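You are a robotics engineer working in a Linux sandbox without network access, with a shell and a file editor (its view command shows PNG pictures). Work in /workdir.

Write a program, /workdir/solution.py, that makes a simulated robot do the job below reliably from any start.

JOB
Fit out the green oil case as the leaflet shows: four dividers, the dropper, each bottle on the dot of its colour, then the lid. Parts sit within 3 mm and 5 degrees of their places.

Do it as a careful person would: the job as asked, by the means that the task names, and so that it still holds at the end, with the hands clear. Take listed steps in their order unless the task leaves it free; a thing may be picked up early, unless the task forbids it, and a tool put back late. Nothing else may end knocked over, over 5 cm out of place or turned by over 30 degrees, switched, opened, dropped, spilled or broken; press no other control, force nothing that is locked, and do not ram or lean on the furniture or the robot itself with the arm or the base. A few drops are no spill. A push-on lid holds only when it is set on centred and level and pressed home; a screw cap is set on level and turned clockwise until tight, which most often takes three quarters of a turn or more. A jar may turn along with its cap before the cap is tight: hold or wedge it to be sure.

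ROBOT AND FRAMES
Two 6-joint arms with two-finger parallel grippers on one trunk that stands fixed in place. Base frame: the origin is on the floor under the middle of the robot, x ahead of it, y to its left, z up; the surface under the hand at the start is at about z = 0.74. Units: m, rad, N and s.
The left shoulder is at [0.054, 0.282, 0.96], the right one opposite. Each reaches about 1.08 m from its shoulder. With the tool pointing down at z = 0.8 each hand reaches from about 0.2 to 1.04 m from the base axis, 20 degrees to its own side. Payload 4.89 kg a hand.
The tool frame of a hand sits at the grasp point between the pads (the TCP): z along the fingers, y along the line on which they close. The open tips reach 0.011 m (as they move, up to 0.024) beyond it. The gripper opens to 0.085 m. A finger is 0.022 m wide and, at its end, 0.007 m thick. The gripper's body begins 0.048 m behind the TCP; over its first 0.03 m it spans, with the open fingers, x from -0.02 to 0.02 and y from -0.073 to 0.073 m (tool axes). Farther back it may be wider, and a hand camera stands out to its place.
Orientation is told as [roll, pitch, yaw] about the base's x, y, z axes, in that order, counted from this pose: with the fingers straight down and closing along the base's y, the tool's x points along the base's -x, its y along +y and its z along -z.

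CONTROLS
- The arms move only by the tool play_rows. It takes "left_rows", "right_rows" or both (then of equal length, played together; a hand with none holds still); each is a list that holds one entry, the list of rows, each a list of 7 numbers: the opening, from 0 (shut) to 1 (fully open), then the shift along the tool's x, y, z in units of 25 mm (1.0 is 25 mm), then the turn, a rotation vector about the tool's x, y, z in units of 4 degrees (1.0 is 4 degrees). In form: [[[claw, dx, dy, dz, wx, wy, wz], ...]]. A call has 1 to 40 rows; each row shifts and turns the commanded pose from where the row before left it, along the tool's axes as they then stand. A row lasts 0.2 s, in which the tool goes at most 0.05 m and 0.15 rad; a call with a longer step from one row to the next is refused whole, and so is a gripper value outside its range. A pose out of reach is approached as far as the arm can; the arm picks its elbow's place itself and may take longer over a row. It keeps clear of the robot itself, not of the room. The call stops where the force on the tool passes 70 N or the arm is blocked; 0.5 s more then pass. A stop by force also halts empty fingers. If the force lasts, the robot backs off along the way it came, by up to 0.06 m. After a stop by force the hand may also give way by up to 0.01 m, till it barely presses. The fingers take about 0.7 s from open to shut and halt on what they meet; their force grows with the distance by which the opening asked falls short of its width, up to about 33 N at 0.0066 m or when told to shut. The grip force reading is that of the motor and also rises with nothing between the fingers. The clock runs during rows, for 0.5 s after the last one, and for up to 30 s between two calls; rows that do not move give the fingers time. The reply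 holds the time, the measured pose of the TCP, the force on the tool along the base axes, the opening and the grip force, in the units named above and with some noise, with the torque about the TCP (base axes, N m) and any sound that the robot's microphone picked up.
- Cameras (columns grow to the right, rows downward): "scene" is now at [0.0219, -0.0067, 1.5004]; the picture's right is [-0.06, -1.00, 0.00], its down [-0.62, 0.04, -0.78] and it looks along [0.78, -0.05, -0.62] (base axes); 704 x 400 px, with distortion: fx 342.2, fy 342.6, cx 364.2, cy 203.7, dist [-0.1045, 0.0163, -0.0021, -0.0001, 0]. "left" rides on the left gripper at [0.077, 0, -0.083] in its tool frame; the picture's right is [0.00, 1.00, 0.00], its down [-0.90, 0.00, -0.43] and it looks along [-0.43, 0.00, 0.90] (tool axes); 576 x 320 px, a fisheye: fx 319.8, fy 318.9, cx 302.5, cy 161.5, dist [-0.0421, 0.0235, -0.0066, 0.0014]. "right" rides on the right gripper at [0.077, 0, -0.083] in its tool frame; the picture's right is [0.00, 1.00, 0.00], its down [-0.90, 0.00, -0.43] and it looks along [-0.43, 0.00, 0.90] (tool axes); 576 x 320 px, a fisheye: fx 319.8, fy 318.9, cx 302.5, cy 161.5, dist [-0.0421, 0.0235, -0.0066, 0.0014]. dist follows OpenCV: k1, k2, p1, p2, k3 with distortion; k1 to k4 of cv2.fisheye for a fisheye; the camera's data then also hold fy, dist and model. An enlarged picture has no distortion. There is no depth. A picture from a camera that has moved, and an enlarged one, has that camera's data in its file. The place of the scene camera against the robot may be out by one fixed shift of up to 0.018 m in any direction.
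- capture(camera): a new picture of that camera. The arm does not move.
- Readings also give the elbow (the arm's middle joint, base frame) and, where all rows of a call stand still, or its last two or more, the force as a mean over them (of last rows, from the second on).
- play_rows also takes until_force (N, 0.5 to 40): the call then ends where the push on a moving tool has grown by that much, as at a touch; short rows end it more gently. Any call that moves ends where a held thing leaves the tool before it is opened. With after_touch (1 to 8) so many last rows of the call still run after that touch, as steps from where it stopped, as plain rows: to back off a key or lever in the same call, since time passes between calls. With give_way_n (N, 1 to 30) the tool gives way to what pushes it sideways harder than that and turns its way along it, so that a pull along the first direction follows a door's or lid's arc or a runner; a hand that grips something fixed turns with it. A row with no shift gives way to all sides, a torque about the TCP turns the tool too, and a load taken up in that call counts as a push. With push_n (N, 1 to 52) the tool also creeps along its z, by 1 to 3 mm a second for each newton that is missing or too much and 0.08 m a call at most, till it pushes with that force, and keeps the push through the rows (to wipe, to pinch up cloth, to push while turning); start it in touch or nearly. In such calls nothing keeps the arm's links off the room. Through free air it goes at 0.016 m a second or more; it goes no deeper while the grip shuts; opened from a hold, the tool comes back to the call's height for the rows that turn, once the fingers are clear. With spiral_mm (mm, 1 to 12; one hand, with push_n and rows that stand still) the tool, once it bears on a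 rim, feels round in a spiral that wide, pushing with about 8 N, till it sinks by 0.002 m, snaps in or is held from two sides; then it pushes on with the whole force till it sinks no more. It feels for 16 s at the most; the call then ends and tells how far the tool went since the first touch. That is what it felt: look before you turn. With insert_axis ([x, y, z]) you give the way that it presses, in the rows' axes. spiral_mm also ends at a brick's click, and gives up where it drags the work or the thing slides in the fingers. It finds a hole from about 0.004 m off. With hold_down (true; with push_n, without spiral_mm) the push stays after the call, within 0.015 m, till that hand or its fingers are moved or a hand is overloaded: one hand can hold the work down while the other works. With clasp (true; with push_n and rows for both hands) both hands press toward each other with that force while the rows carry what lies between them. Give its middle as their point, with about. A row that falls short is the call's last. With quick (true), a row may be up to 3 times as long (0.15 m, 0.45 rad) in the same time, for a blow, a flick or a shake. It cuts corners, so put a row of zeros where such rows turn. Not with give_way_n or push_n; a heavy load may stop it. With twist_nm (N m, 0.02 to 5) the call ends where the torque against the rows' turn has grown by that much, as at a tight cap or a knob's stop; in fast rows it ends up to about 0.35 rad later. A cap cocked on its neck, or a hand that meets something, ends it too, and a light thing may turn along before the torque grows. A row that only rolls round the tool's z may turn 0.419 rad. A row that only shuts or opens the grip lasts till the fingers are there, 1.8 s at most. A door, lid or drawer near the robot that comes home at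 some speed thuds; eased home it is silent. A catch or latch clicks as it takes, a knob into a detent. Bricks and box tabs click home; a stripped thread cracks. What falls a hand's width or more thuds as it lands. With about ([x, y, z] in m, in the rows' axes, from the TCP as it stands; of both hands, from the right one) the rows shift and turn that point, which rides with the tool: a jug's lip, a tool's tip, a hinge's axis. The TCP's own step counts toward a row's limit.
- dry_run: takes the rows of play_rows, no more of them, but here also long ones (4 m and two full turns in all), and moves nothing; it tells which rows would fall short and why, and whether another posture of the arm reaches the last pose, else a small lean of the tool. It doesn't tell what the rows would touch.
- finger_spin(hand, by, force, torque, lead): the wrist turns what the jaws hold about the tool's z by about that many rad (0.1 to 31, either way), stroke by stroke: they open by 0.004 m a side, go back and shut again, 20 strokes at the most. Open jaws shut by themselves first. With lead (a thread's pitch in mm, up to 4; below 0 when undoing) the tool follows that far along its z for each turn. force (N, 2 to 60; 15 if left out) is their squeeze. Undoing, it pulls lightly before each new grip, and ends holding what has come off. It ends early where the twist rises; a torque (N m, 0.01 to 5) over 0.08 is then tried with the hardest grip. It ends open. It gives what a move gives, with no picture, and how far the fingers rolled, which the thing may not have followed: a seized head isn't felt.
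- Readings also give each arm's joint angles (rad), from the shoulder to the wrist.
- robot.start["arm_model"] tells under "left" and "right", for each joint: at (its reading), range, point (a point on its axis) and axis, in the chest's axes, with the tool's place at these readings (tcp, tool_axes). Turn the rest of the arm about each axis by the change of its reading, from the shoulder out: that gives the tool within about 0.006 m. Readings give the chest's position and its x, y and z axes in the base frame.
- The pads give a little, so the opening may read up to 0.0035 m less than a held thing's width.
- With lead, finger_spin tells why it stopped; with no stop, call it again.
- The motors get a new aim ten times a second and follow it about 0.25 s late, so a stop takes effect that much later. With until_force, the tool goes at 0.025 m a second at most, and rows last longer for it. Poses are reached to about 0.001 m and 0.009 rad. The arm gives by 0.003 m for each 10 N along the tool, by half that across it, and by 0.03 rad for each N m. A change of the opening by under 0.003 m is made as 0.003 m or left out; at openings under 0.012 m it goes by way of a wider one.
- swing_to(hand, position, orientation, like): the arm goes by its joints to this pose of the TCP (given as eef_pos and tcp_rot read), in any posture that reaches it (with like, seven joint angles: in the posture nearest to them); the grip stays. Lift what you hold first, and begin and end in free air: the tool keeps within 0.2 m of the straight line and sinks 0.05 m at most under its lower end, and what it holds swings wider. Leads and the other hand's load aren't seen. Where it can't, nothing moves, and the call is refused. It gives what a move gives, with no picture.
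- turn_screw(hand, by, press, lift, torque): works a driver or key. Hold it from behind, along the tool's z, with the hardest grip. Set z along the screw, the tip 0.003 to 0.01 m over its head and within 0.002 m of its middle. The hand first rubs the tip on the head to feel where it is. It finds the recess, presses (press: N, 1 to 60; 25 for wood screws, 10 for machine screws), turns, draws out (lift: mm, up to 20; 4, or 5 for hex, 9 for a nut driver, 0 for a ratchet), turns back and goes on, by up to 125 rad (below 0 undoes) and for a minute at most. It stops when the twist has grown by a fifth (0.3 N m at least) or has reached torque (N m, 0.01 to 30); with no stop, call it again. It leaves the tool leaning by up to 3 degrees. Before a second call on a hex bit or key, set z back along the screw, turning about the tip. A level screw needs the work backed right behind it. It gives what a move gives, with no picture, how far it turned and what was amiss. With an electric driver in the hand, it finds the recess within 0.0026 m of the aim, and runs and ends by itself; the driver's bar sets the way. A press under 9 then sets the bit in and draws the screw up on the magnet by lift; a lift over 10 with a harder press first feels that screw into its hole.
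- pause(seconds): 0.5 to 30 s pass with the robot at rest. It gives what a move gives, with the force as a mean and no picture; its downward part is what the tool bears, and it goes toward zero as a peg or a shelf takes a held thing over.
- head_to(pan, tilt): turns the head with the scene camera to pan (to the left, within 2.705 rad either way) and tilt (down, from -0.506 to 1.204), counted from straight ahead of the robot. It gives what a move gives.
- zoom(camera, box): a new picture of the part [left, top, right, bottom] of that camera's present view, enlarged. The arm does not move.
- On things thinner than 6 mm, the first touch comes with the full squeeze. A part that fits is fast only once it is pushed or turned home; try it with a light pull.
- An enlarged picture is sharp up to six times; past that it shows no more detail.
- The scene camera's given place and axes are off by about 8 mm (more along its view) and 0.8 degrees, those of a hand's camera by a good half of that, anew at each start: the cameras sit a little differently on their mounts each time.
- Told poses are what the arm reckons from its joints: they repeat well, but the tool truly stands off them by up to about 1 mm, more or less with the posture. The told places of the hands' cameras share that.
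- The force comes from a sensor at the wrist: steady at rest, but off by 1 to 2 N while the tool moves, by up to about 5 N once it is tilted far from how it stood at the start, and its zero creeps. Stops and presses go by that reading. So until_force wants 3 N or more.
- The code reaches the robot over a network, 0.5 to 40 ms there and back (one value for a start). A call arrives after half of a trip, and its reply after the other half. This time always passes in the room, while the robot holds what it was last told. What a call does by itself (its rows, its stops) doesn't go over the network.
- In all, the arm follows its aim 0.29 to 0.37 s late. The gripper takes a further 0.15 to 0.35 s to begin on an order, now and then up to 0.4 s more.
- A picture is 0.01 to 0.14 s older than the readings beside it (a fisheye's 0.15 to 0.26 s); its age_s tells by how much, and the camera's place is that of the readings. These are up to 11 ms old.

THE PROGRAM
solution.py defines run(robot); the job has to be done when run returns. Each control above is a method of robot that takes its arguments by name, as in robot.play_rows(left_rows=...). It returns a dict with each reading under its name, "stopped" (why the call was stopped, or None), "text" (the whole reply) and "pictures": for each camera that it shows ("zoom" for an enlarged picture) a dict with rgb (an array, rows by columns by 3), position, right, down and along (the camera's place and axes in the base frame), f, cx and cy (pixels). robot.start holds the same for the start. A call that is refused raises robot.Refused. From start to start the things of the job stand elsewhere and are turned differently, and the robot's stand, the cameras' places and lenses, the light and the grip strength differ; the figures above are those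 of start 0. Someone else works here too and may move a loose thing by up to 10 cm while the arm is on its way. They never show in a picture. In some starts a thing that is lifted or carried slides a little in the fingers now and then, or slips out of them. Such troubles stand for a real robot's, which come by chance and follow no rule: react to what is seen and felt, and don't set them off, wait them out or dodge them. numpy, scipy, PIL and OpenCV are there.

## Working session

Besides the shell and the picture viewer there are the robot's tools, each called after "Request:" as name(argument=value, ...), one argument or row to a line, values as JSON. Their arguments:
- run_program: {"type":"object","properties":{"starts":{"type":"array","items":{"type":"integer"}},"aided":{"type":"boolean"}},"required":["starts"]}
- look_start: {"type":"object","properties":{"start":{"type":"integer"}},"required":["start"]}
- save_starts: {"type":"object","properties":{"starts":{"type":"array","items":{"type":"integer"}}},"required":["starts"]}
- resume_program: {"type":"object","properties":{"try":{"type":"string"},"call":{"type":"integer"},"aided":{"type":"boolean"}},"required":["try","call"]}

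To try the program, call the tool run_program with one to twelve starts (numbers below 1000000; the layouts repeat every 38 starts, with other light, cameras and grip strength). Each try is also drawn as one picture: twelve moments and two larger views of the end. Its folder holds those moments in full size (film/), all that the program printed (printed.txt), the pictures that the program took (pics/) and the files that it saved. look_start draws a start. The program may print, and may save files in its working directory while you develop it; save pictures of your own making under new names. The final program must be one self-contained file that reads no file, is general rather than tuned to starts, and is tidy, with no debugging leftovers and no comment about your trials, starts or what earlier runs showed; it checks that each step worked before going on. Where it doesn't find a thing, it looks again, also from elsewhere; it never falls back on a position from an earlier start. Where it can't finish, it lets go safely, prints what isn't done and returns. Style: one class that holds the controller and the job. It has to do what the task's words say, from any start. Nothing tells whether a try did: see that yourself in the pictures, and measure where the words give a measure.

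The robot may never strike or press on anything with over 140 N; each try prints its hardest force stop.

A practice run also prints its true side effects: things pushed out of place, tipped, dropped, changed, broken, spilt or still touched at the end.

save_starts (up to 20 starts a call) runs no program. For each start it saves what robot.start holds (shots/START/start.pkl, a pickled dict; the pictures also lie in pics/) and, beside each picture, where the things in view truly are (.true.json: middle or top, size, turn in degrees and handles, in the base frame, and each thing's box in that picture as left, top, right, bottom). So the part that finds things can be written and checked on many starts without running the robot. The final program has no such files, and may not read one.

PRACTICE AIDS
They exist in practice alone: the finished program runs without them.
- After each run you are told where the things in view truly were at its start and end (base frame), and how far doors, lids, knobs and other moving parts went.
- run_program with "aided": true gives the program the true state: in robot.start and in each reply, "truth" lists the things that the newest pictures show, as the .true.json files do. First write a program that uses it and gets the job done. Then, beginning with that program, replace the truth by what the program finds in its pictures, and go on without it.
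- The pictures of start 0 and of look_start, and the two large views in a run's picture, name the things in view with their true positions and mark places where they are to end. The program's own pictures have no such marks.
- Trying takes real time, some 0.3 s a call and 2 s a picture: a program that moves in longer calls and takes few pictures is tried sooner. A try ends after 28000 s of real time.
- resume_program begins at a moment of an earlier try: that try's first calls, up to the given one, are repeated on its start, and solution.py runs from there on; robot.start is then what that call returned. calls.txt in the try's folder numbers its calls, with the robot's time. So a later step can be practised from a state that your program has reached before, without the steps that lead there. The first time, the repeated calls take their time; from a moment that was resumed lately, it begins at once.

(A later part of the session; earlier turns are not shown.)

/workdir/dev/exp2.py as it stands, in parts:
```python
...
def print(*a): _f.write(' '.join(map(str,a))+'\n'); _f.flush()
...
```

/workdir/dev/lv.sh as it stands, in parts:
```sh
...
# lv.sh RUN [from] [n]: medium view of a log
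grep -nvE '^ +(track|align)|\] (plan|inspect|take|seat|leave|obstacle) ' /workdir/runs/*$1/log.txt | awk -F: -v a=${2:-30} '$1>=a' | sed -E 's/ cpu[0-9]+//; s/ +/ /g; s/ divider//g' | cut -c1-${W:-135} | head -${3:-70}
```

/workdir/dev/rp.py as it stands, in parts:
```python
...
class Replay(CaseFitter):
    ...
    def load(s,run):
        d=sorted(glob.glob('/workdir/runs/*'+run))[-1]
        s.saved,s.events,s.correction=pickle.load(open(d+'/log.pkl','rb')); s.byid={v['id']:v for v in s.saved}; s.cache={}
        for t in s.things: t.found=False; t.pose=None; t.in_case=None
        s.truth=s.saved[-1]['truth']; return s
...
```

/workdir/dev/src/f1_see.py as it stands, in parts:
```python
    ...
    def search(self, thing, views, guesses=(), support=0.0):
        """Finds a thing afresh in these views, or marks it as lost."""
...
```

```bash
cd /workdir; sed -n '112,150p' runs/024_start108/log.txt | grep -v '\] plan\|\] inspect\|track rack\|track lid' | sed -E 's/ cpu[0-9]+//; s/ +/ /g; s/ divider//g' | cut -c1-150; grep -n touch runs/024_start102/log.txt | awk '$3>3 || $3<-3'; ls runs/024_start102; grep -c . runs/024_start102/calls.txt; grep -i shirt runs/024_start102/*.txt | cut -c1-200 | head -3
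```

```text
[156 t300] install dark
 search dark #244 ok s0.86 c0.97 n506 e0.78 at(0.778 0.223 0.761) err(-0.0 0.4 -1.8) tilt 0.3/0 dyaw -0.4
 move cost 20 seat
 [160 t307] take dark 
 way left cost 8+30 open 21 lean -0 w 3 q (-5 47 78 -0 0 -88)
 track dark #248 ok s0.94 c1.00 n182 e0.89 at(0.778 0.224 0.761) err(0.2 1.1 -1.7) tilt 0.3/0 dyaw -0.4
 align (0.1 0.3 0.0) (-0.1 0.0 0.0) x0 (0.1 0.3 0.0) (-0.1 0.0 0.0)
 [167 t320] seat left 
 track case #249 ok s0.77 c0.96 n608 at(0.635 -0.017 0.764) err(0.2 0.8 0.1) tilt 0.2/0 dyaw 0.2
 held #254 s0.73 c0.98 n340 slip (0.9 0.2 -3.0) (-0.8 0.3 -0.5) at(0.612 0.001 0.844) err(-0.8 -0.5 1.3) tilt 0.8/0 dyaw -0.2
 align (-0.1 0.2 0.0) (-0.2 0.2 0.1) x1 (-0.1 0.3 0.1) (-0.2 0.2 0.1)
 touch 19.7 (-0.9 -0.1 1.6)
 TROUBLE 175 the dark came to a stop 20 mm above its seat
 [175 t337] seat left 
 track case #257 ok s0.77 c0.98 n604 at(0.636 -0.016 0.764) err(0.3 0.8 0.1) tilt 0.2/0 dyaw -0.4
 held #268 s0.74 c0.99 n358 slip (1.9 -0.4 -1.5) (0.5 13.4 0.2) at(0.611 -0.001 0.842) err(-0.3 -0.6 1.1) tilt 13.4/13 dyaw 0.5
 track case #269 ok s0.77 c0.93 n674 at(0.636 -0.017 0.764) err(0.5 0.4 0.1) tilt 0.2/0 dyaw -0.4
 held #274 s0.79 c0.99 n357 slip (-0.8 -0.3 1.1) (-0.2 0.0 0.1) at(0.613 0.003 0.841) err(0.3 -0.4 0.6) tilt 0.4/0 dyaw -0.4
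 align (0.0 0.3 0.0) (-0.2 0.0 -0.1) x1 (0.0 0.3 0.0) (-0.2 0.0 -0.1)
 touch 28.7 (0.2 -0.1 -0.2)
 TROUBLE 186 the dark came to a stop 29 mm above its seat
 [186 t354] seat left 
 track case #277 ok s0.81 c0.91 n660 at(0.636 -0.015 0.764) err(0.4 2.1 0.1) tilt 0.2/0 dyaw -0.4
 held #282 s0.65 c0.98 n364 slip (0.5 0.0 -0.7) (0.8 -7.0 -0.4) at(0.613 0.003 0.842) err(-1.0 0.0 0.2) tilt 7.5/8 dyaw 0.3
 track case #285 ok s0.79 c0.94 n675 at(0.637 -0.015 0.764) err(0.6 1.6 0.1) tilt 0.2/0 dyaw -0.4
 held #291 s0.80 c0.98 n354 slip (1.3 0.3 -0.1) (-0.1 -0.3 0.2) at(0.614 0.005 0.841) err(0.2 1.1 -0.6) tilt 0.6/1 dyaw 0.6
 align (0.6 0.5 0.0) (-0.0 0.3 0.5) x2 (-0.4 0.5 0.2) (-0.0 -0.2 -0.2)
 touch -0.4 (-0.9 -0.1 0.6)
 track case #293 ok s0.77 c0.98 n1253 at(0.637 -0.015 0.764) err(-0.0 1.6 0.1) tilt 0.2/0 dyaw 0.4
 check #294 dark SEATED s0.89 c0.96 n305 off (0.3 -0.1 -0.0) 0.2deg at(0.613 0.003 0.761) err(-0.7 0.7 0.2) tilt 0.3/0 dyaw 0.4
[201 t376] install dropper
 search dropper #295 ok s0.78 c0.99 n367 at(0.750 -0.503 0.748) err(0.5 0.2 -0.0) tilt 0.7/27
 track tray #299 ok s0.57 c1.00 n283 at(0.815 -0.346 0.739)
 track blue bottle #300 ok s0.80 c0.86 n300 at(0.708 -0.448 0.778) err(0.1 -0.2 1.3) tilt 0.2/0
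calls.txt
film
film.png
log.pkl
log.txt
pics
printed.txt
solution.py
507
```

```bash
cd /workdir/dev; cat > st.py <<'E'
import glob,re,sys,numpy as np,collections
D=collections.defaultdict(list)
for f in sum([glob.glob('/workdir/runs/%s*/log.txt'%p) for p in sys.argv[1:]],[]):
    cur=None; case=None
    for l in open(f):
        m=re.search(r'\] take (\w+)(?: (\w+))?',l)
        if m: cur=m.group(1) if m.group(2)!='bottle' else 'bottle'
        m=re.search(r'^ +(search|track|held|check) .*?at\(([^)]*)\) err\(([^)]*)\)',l)
        if not m or 'BAD' in l: continue
        at=np.array(m.group(2).split(),float); e=np.array(m.group(3).split(),float)
        if np.linalg.norm(e)>5: continue
        k=m.group(1); name=cur if k=='held' else next((n for n in('pale','dark','bottle','dropper','lid','case') if n in l),None)
        if name in('pale','dark') and k in('search','track') and abs(at[2]-0.762)>0.004: name+=' fallen'
        if name=='case': case=e
        D[k,name].append(e)
        if k=='held' and case is not None and at[2]<0.9: D['rel',name].append(e-case)
for k in sorted(D,key=str): a=np.array(D[k]); print(k,len(a),a.mean(0).round(2),a.std(0).round(2))
E
python3 st.py 024; python3 -c "
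import json;d=json.load(open('/workdir/shots/0/pics/000_scene.true.json'));print([(t['name'],t['size']) for t in (d if isinstance(d,list) else d['things']) if 'div' in t['name'] or 'lid' in t['name']])"
```

```text
('check', 'bottle') 217 [-0.48  0.45 -0.07] [0.63 0.7  0.32]
('check', 'dark') 24 [-0.47  0.24 -0.04] [0.75 0.67 0.1 ]
('check', 'dropper') 24 [-0.37  0.36 -0.19] [0.57 0.64 0.21]
('check', 'lid') 12 [-0.17  0.16 -0.86] [0.6  0.86 0.45]
('check', 'pale') 24 [-0.6   0.28 -0.04] [0.68 0.71 0.1 ]
('held', 'bottle') 111 [-0.18  0.5  -0.45] [0.68 0.63 0.62]
('held', 'dark') 39 [-0.07  0.05 -0.93] [0.74 0.57 0.88]
('held', 'dropper') 14 [-0.14  0.37 -0.16] [0.6  0.61 0.59]
('held', 'lid') 12 [-0.84  0.18 -0.41] [0.9  0.71 0.73]
('held', 'pale') 26 [-0.33  0.34 -0.68] [0.57 0.63 0.68]
('rel', 'bottle') 111 [-0.37 -0.18 -0.44] [0.57 0.45 0.59]
('rel', 'dark') 37 [ 0.19 -0.24 -0.91] [0.92 0.66 0.87]
('rel', 'dropper') 14 [-0.13 -0.22 -0.13] [0.6  0.62 0.53]
('rel', 'lid') 12 [-0.76 -0.4  -0.37] [0.66 0.57 0.71]
('rel', 'pale') 24 [-0.07 -0.08 -0.68] [0.5  0.54 0.71]
('search', 'bottle') 242 [-0.1   0.4  -0.01] [0.52 0.62 0.59]
('search', 'case') 28 [-0.    0.19 -0.03] [0.59 0.6  0.08]
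('search', 'dark fallen') 4 [-0.78 -0.18 -0.22] [0.53 0.2  0.53]
('search', 'dark') 32 [-0.06  0.25 -1.35] [0.63 0.64 0.78]
('search', 'dropper') 30 [-0.1   0.22 -0.25] [0.55 0.58 0.45]
('search', 'lid') 26 [-0.4   0.1  -0.12] [0.71 0.79 1.04]
('search', 'pale') 38 [-0.17  0.14 -1.28] [0.6  0.59 0.56]
('track', 'bottle') 220 [-0.14  0.48 -0.1 ] [0.5  0.66 0.56]
('track', 'case') 411 [ 0.02  0.53 -0.02] [0.64 0.62 0.17]
('track', 'dark fallen') 3 [-0.2   0.03 -0.27] [1.07 0.21 0.31]
('track', 'dark') 94 [-0.18  0.24 -1.1 ] [0.52 0.7  0.41]
('track', 'dropper') 18 [ 0.03  0.33 -0.03] [0.64 0.58 0.35]
('track', 'lid') 51 [-0.45  0.24 -0.63] [0.78 0.63 0.74]
('track', 'pale') 46 [-0.34  0.18 -1.18] [0.51 0.58 0.4 ]
[('pale divider', [0.11, 0.003, 0.03]), ('dark divider', [0.122, 0.003, 0.03]), ('pale divider', [0.11, 0.003, 0.03]), ('dark divider', [0.122, 0.003, 0.03]), ('oil case lid', [0.153, 0.141, 0.065])]
```

```bash
cd /workdir; sed -n '76,200p' runs/024_start99/log.txt | grep -v '\] plan\|\] inspect\|track rack\|track lid\|align\|track case' | sed -E 's/ cpu[0-9]+//; s/ +/ /g; s/ divider//g' | cut -c1-130; tail -1 runs/024_start99/log.txt
```

```text
 STOP stopped in row 6 (left hand): the held thing left the tool; the commanded pose is now the measured one
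 TROUBLE 99 the pale slipped out of the fingers
[99 t201] find pale
 search pale #231 ok s0.94 c1.00 n380 e0.97 at(0.765 0.368 0.763) err(-0.5 0.2 -0.5) tilt 68.3/70 dyaw 0.1
[103 t210] install pale
 search pale #243 ok s0.90 c1.00 n571 e0.96 at(0.765 0.368 0.762) err(-0.3 0.1 -0.9) tilt 69.2/70 dyaw -0.0
 track pale #250 ok s0.80 c1.00 n670 e0.69 at(0.781 0.367 0.762) err(-0.0 0.1 -1.2) tilt 2.8/5 dyaw 0.1
 track dark #251 ok s0.82 c1.00 n787 e0.71 at(0.807 0.368 0.762) err(-0.2 -0.4 -1.4) tilt 0.2/0 dyaw -0.0
 track dark #252 ok s0.82 c1.00 n792 e0.70 at(0.834 0.368 0.762) err(-0.2 0.0 -1.3) tilt 0.5/0 dyaw 0.2
 [109 t223] obstacle pale 
 search dark #256 ok s0.83 c0.98 n505 e0.78 at(0.807 0.368 0.761) err(-0.1 -0.4 -2.0) tilt 0.2/0 dyaw 0.0
 track pale #258 ok s0.92 c1.00 n522 e0.98 at(0.765 0.368 0.762) err(-0.4 0.2 -0.9) tilt 68.6/70 dyaw 0.0
 track pale #259 ok s0.85 c1.00 n436 e0.66 at(0.781 0.367 0.762) err(-0.4 0.1 -1.3) tilt 4.4/5 dyaw 0.1
 track dark #260 ok s0.81 c1.00 n516 e0.70 at(0.834 0.368 0.762) err(-0.2 0.1 -1.4) tilt 0.2/0 dyaw 0.1
 move cost 79 to(0.615 0.279 0.755) tilt 0
 [113 t233] take dark 
 way left cost 78+30 open 13 lean -0 w 3 q (6 47 77 -0 0 95)
 track dark #262 ok s0.87 c1.00 n181 e0.90 at(0.807 0.367 0.761) err(-0.2 -1.1 -1.9) tilt 0.2/0 dyaw 0.1
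 [120 t249] leave left 
 touch -2.0 (0.1 0.2 -0.2)
[124 t260] install pale
 search pale #275 ok s0.92 c1.00 n782 e0.93 at(0.765 0.368 0.762) err(-0.3 0.2 -1.0) tilt 68.4/70 dyaw 0.1
 track pale #278 ok s0.79 c1.00 n665 e0.65 at(0.781 0.367 0.762) err(-0.4 0.1 -1.3) tilt 4.5/5 dyaw 0.1
 track dark #279 ok s0.80 c1.00 n786 e0.81 at(0.834 0.368 0.762) err(-0.0 0.1 -1.4) tilt 0.5/0 dyaw 0.1
 [130 t269] obstacle pale 
 [130 t269] push pale
[134 t283] install pale
 search pale #284 ok s0.92 c1.00 n357 e0.97 at(0.777 0.367 0.762) err(0.1 -0.3 -0.9) tilt 71.9/71 dyaw -0.4
 track pale #286 BAD s0.20 c0.50 n449 e0.15 at(0.775 0.341 0.762) err(-1.7 -25.9 -0.8) !! tilt 68.7/71 dyaw 16.5
 track dark #287 BAD s0.26 c0.14 n502 e0.70 at(0.830 0.368 0.761) err(-15.8 1.2 -2.0) !! tilt 1.2/0 dyaw -0.6
 search rack #296 ok s0.77 c0.83 n170 at(0.883 0.369 0.740)
 search pale #301 ok s0.80 c0.97 n434 e0.70 at(0.793 0.366 0.762) err(0.2 -0.1 -1.4) tilt 5.8/6 dyaw -0.3
 search dark #308 ok s0.82 c0.92 n510 e0.72 at(0.846 0.367 0.761) err(0.1 0.4 -1.6) tilt 0.3/0 dyaw -0.3
 [138 t292] obstacle pale 
 [138 t292] push pale
[142 t307] install pale
 search pale #310 ok s0.91 c0.99 n863 e0.96 at(0.780 0.317 0.762) err(-0.4 -0.2 -1.1) tilt 71.1/71 dyaw -0.3
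 track pale #325 BAD s0.19 c0.44 n694 e0.40 at(0.791 0.367 0.762) err(-4.0 44.5 -1.1) !! tilt 5.8/6 dyaw -9.8
 track dark #326 BAD s0.24 c0.61 n785 e0.47 at(0.843 0.370 0.762) err(-3.6 38.9 -0.9) !! tilt 1.1/0 dyaw -7.0
 search rack: none
 search pale #345 ok s0.82 c0.96 n681 e0.65 at(0.795 0.322 0.762) err(-0.1 -0.5 -1.1) tilt 5.6/6 dyaw -0.2
 search dark #351 ok s0.80 c0.93 n760 e0.74 at(0.847 0.331 0.761) err(0.1 -0.4 -1.6) tilt 0.4/0 dyaw -0.1
 search lid: none
 [148 t316] find lid
 track leaflet #367 ok s0.79 c0.98 n175 at(1.033 0.081 0.739)
 search rack: none
 search lid #383 ok s0.87 c1.00 n493 at(0.942 0.347 0.777) err(-0.1 -0.3 -3.3) !! tilt 0.3/0 dyaw -0.0
 [152 t331] obstacle pale 
 [152 t331] push pale
[157 t349] install pale
 search pale #406 ok s0.89 c0.99 n848 e0.95 at(0.786 0.263 0.761) err(-0.6 0.4 -1.9) tilt 70.8/71 dyaw 0.4
 track pale #409 BAD s0.34 c0.69 n724 e0.43 at(0.792 0.322 0.762) err(-1.0 18.3 -1.4) !! tilt 4.3/5 dyaw 0.3
 track dark #410 BAD s0.35 c0.83 n764 e0.67 at(0.845 0.328 0.762) err(0.8 12.2 -1.5) !! tilt 0.4/0 dyaw 0.5
 search rack: none
 search pale #429 ok s0.74 c0.94 n568 e0.68 at(0.793 0.304 0.762) err(0.2 0.1 -1.2) tilt 176.1/5 dyaw 0.5
 search dark #435 ok s0.77 c0.94 n786 e0.74 at(0.844 0.317 0.761) err(0.5 0.6 -1.6) tilt 0.3/0 dyaw 0.2
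 search pale #439 ok s0.91 c1.00 n881 e0.92 at(0.786 0.263 0.762) err(-0.7 0.5 -0.9) tilt 70.1/71 dyaw 0.5
 track pale #453 ok s0.74 c0.96 n590 e0.70 at(0.793 0.304 0.762) err(0.1 0.1 -0.9) tilt 175.5/5 dyaw 0.4
 track dark #454 ok s0.76 c0.93 n743 e0.75 at(0.845 0.317 0.762) err(0.6 0.6 -1.2) tilt 0.7/0 dyaw 0.3
 search rack: none
 move cost 81 seat
 [169 t375] take pale 
 way left cost 6+55 open 53 lean -0 w 29 q (-5 49 74 -0 -0 72)
 track pale #467 ok s0.86 c1.00 n282 e0.92 at(0.786 0.264 0.762) err(-0.6 0.7 -0.9) tilt 70.4/71 dyaw 0.5
 [178 t399] hand_over left
 held #471 s0.83 c1.00 n293 slip (-0.6 0.7 -0.4) (0.4 0.1 0.3) at(0.618 0.000 0.919) err(-0.5 0.1 -0.7) tilt 45.6/46 dyaw -0.4
 held #479 s0.89 c0.99 n211 slip (0.0 0.0 -0.6) (-0.3 -0.0 0.1) at(0.619 0.001 0.920) err(-0.5 0.6 -0.2) tilt 45.3/46 dyaw -0.5
 [191 t425] seat right 
 held #487 s0.77 c0.98 n364 slip (-0.6 1.8 0.2) (0.4 0.0 -0.3) at(0.634 -0.018 0.842) err(-0.3 0.8 -0.0) tilt 0.4/0 dyaw -0.3
 touch -0.5 (-1.4 -0.7 1.1)
 check #489 pale SEATED s0.87 c0.98 n377 off (-0.1 0.3 -0.1) 0.2deg at(0.636 -0.020 0.761) err(-0.5 0.7 -0.2) tilt 0.1/0 dyaw 0.2
[203 t441] install pale
 search pale #494 ok s0.84 c0.95 n732 e0.86 at(0.792 0.304 0.761) err(-0.2 -0.4 -1.5) tilt 0.2/0 dyaw 0.4
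 track dark #504 ok s0.75 c0.94 n751 e0.72 at(0.844 0.316 0.762) err(0.4 0.3 -1.2) tilt 0.4/0 dyaw 0.4
 search rack #515 ok s0.42 c0.79 n461 at(0.866 0.397 0.740)
 move cost 25 seat
 [210 t456] take pale 
 way left cost 10+30 open 21 lean 15 w 3 q (-4 50 72 4 14 72)
 track pale #517 ok s0.96 c1.00 n179 e0.83 at(0.792 0.304 0.762) err(-0.2 -0.4 -1.5) tilt 0.2/0 dyaw 0.4
 [219 t476] seat left 
 held #524 s0.82 c1.00 n315 slip (0.3 0.1 0.6) (0.1 -0.3 -0.0) at(0.601 -0.003 0.840) err(0.1 0.7 -1.9) tilt 0.2/0 dyaw 0.5
TRUE pa0.7 pa0.9 da1.0 da0.5 dr1.0 te0.5 bl0.5 pu0.7 or0.6 ye0.9 gr0.8 wh0.6 pi0.2 re1.3 li1.0
```

View /workdir/runs/024_start102/film.png

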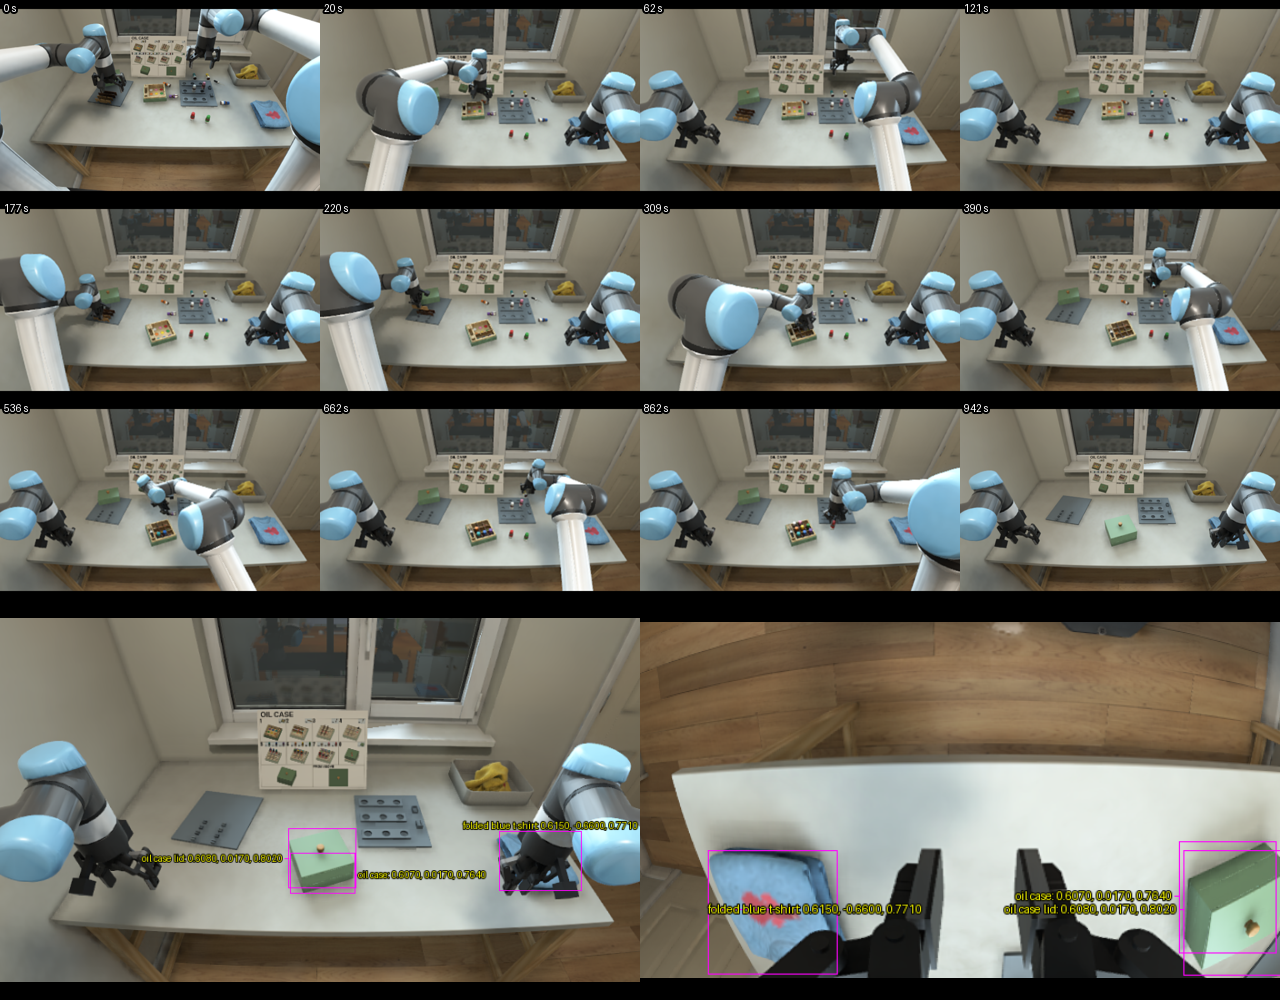

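```bash
cd /workdir; ls; ls dev dev/src; wc -l dev/src/*; cat dev/build.sh; cat dev/cfg.sh; ls runs | tail -20
```

```text
dev
pics
runs
shots
solution.py
start0
view
dev:
an1.py
b1.pkl
b1.txt
b2.pkl
b2.txt
b2x.sh
bench.py
build.sh
bv.py
c014.pkl
cal.pkl
cal0.npy
cfg.sh
col.pkl
col.py
col2.py
col3.py
col4.py
collect2.py
colours.pkl
colst.py
core0.py
devwrap.py
dlog.py
e1.py
ed.py
exp1.py
exp2.py
fing.pkl
fing.py
held
held.py
hs.py
hv.py
hyp.py
lf.py
lf2.py
lg.sh
lv.sh
m2.py
meas.py
mkbench.py
mont.py
moves.py
o1.txt
o2.txt
off.py
prof.py
prof2.py
prof3.py
py
q.py
res.pkl
resume.py
room.py
rp.py
src
src_022
src_023
st.py
stats.py
sv.py
svq.py
t1.py
t2.py
t3.py
t4.py
t5.py
tk.py
tk2.py
truths.py
vw.py
xlib.py

dev/src:
a_geo.py
b_models.py
c_vision.py
d1_things.py
d2_arm.py
e_ctl.py
f1_see.py
f2_plan.py
f3_act.py
g_run.py
   159 dev/src/a_geo.py
   120 dev/src/b_models.py
   366 dev/src/c_vision.py
   127 dev/src/d1_things.py
   122 dev/src/d2_arm.py
   228 dev/src/e_ctl.py
   280 dev/src/f1_see.py
   165 dev/src/f2_plan.py
   325 dev/src/f3_act.py
     4 dev/src/g_run.py
  1896 total
#!/bin/bash
cd /workdir/dev; if [ "$1" = final ]; then cat src/[a-g]*.py > ../solution.py; else cat src/[a-f]*.py devwrap.py > ../solution.py; fi; cd ..; python3 -c "import solution" ; python3 -m pyflakes solution.py 2>/dev/null | head; rm -rf log.txt __pycache__; wc -l solution.py
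#!/bin/bash
# cfg.sh 'DROP=(0,1)' 'UPTO=5' : overrides in the built dev solution
for a in "$@"; do k=${a%%=*}; sed -i "s/^$k=.*/$a/" /workdir/solution.py; done; grep -E '^(LIMIT|DROP|UPTO|SEED)=' /workdir/solution.py | tr '\n' ' '
023_start12
023_start15
023_start20
023_start24
023_start27
023_start31
023_start34
023_start37
024_start102
024_start104
024_start105
024_start108
024_start109
024_start111
024_start84
024_start85
024_start90
024_start93
024_start98
024_start99
```

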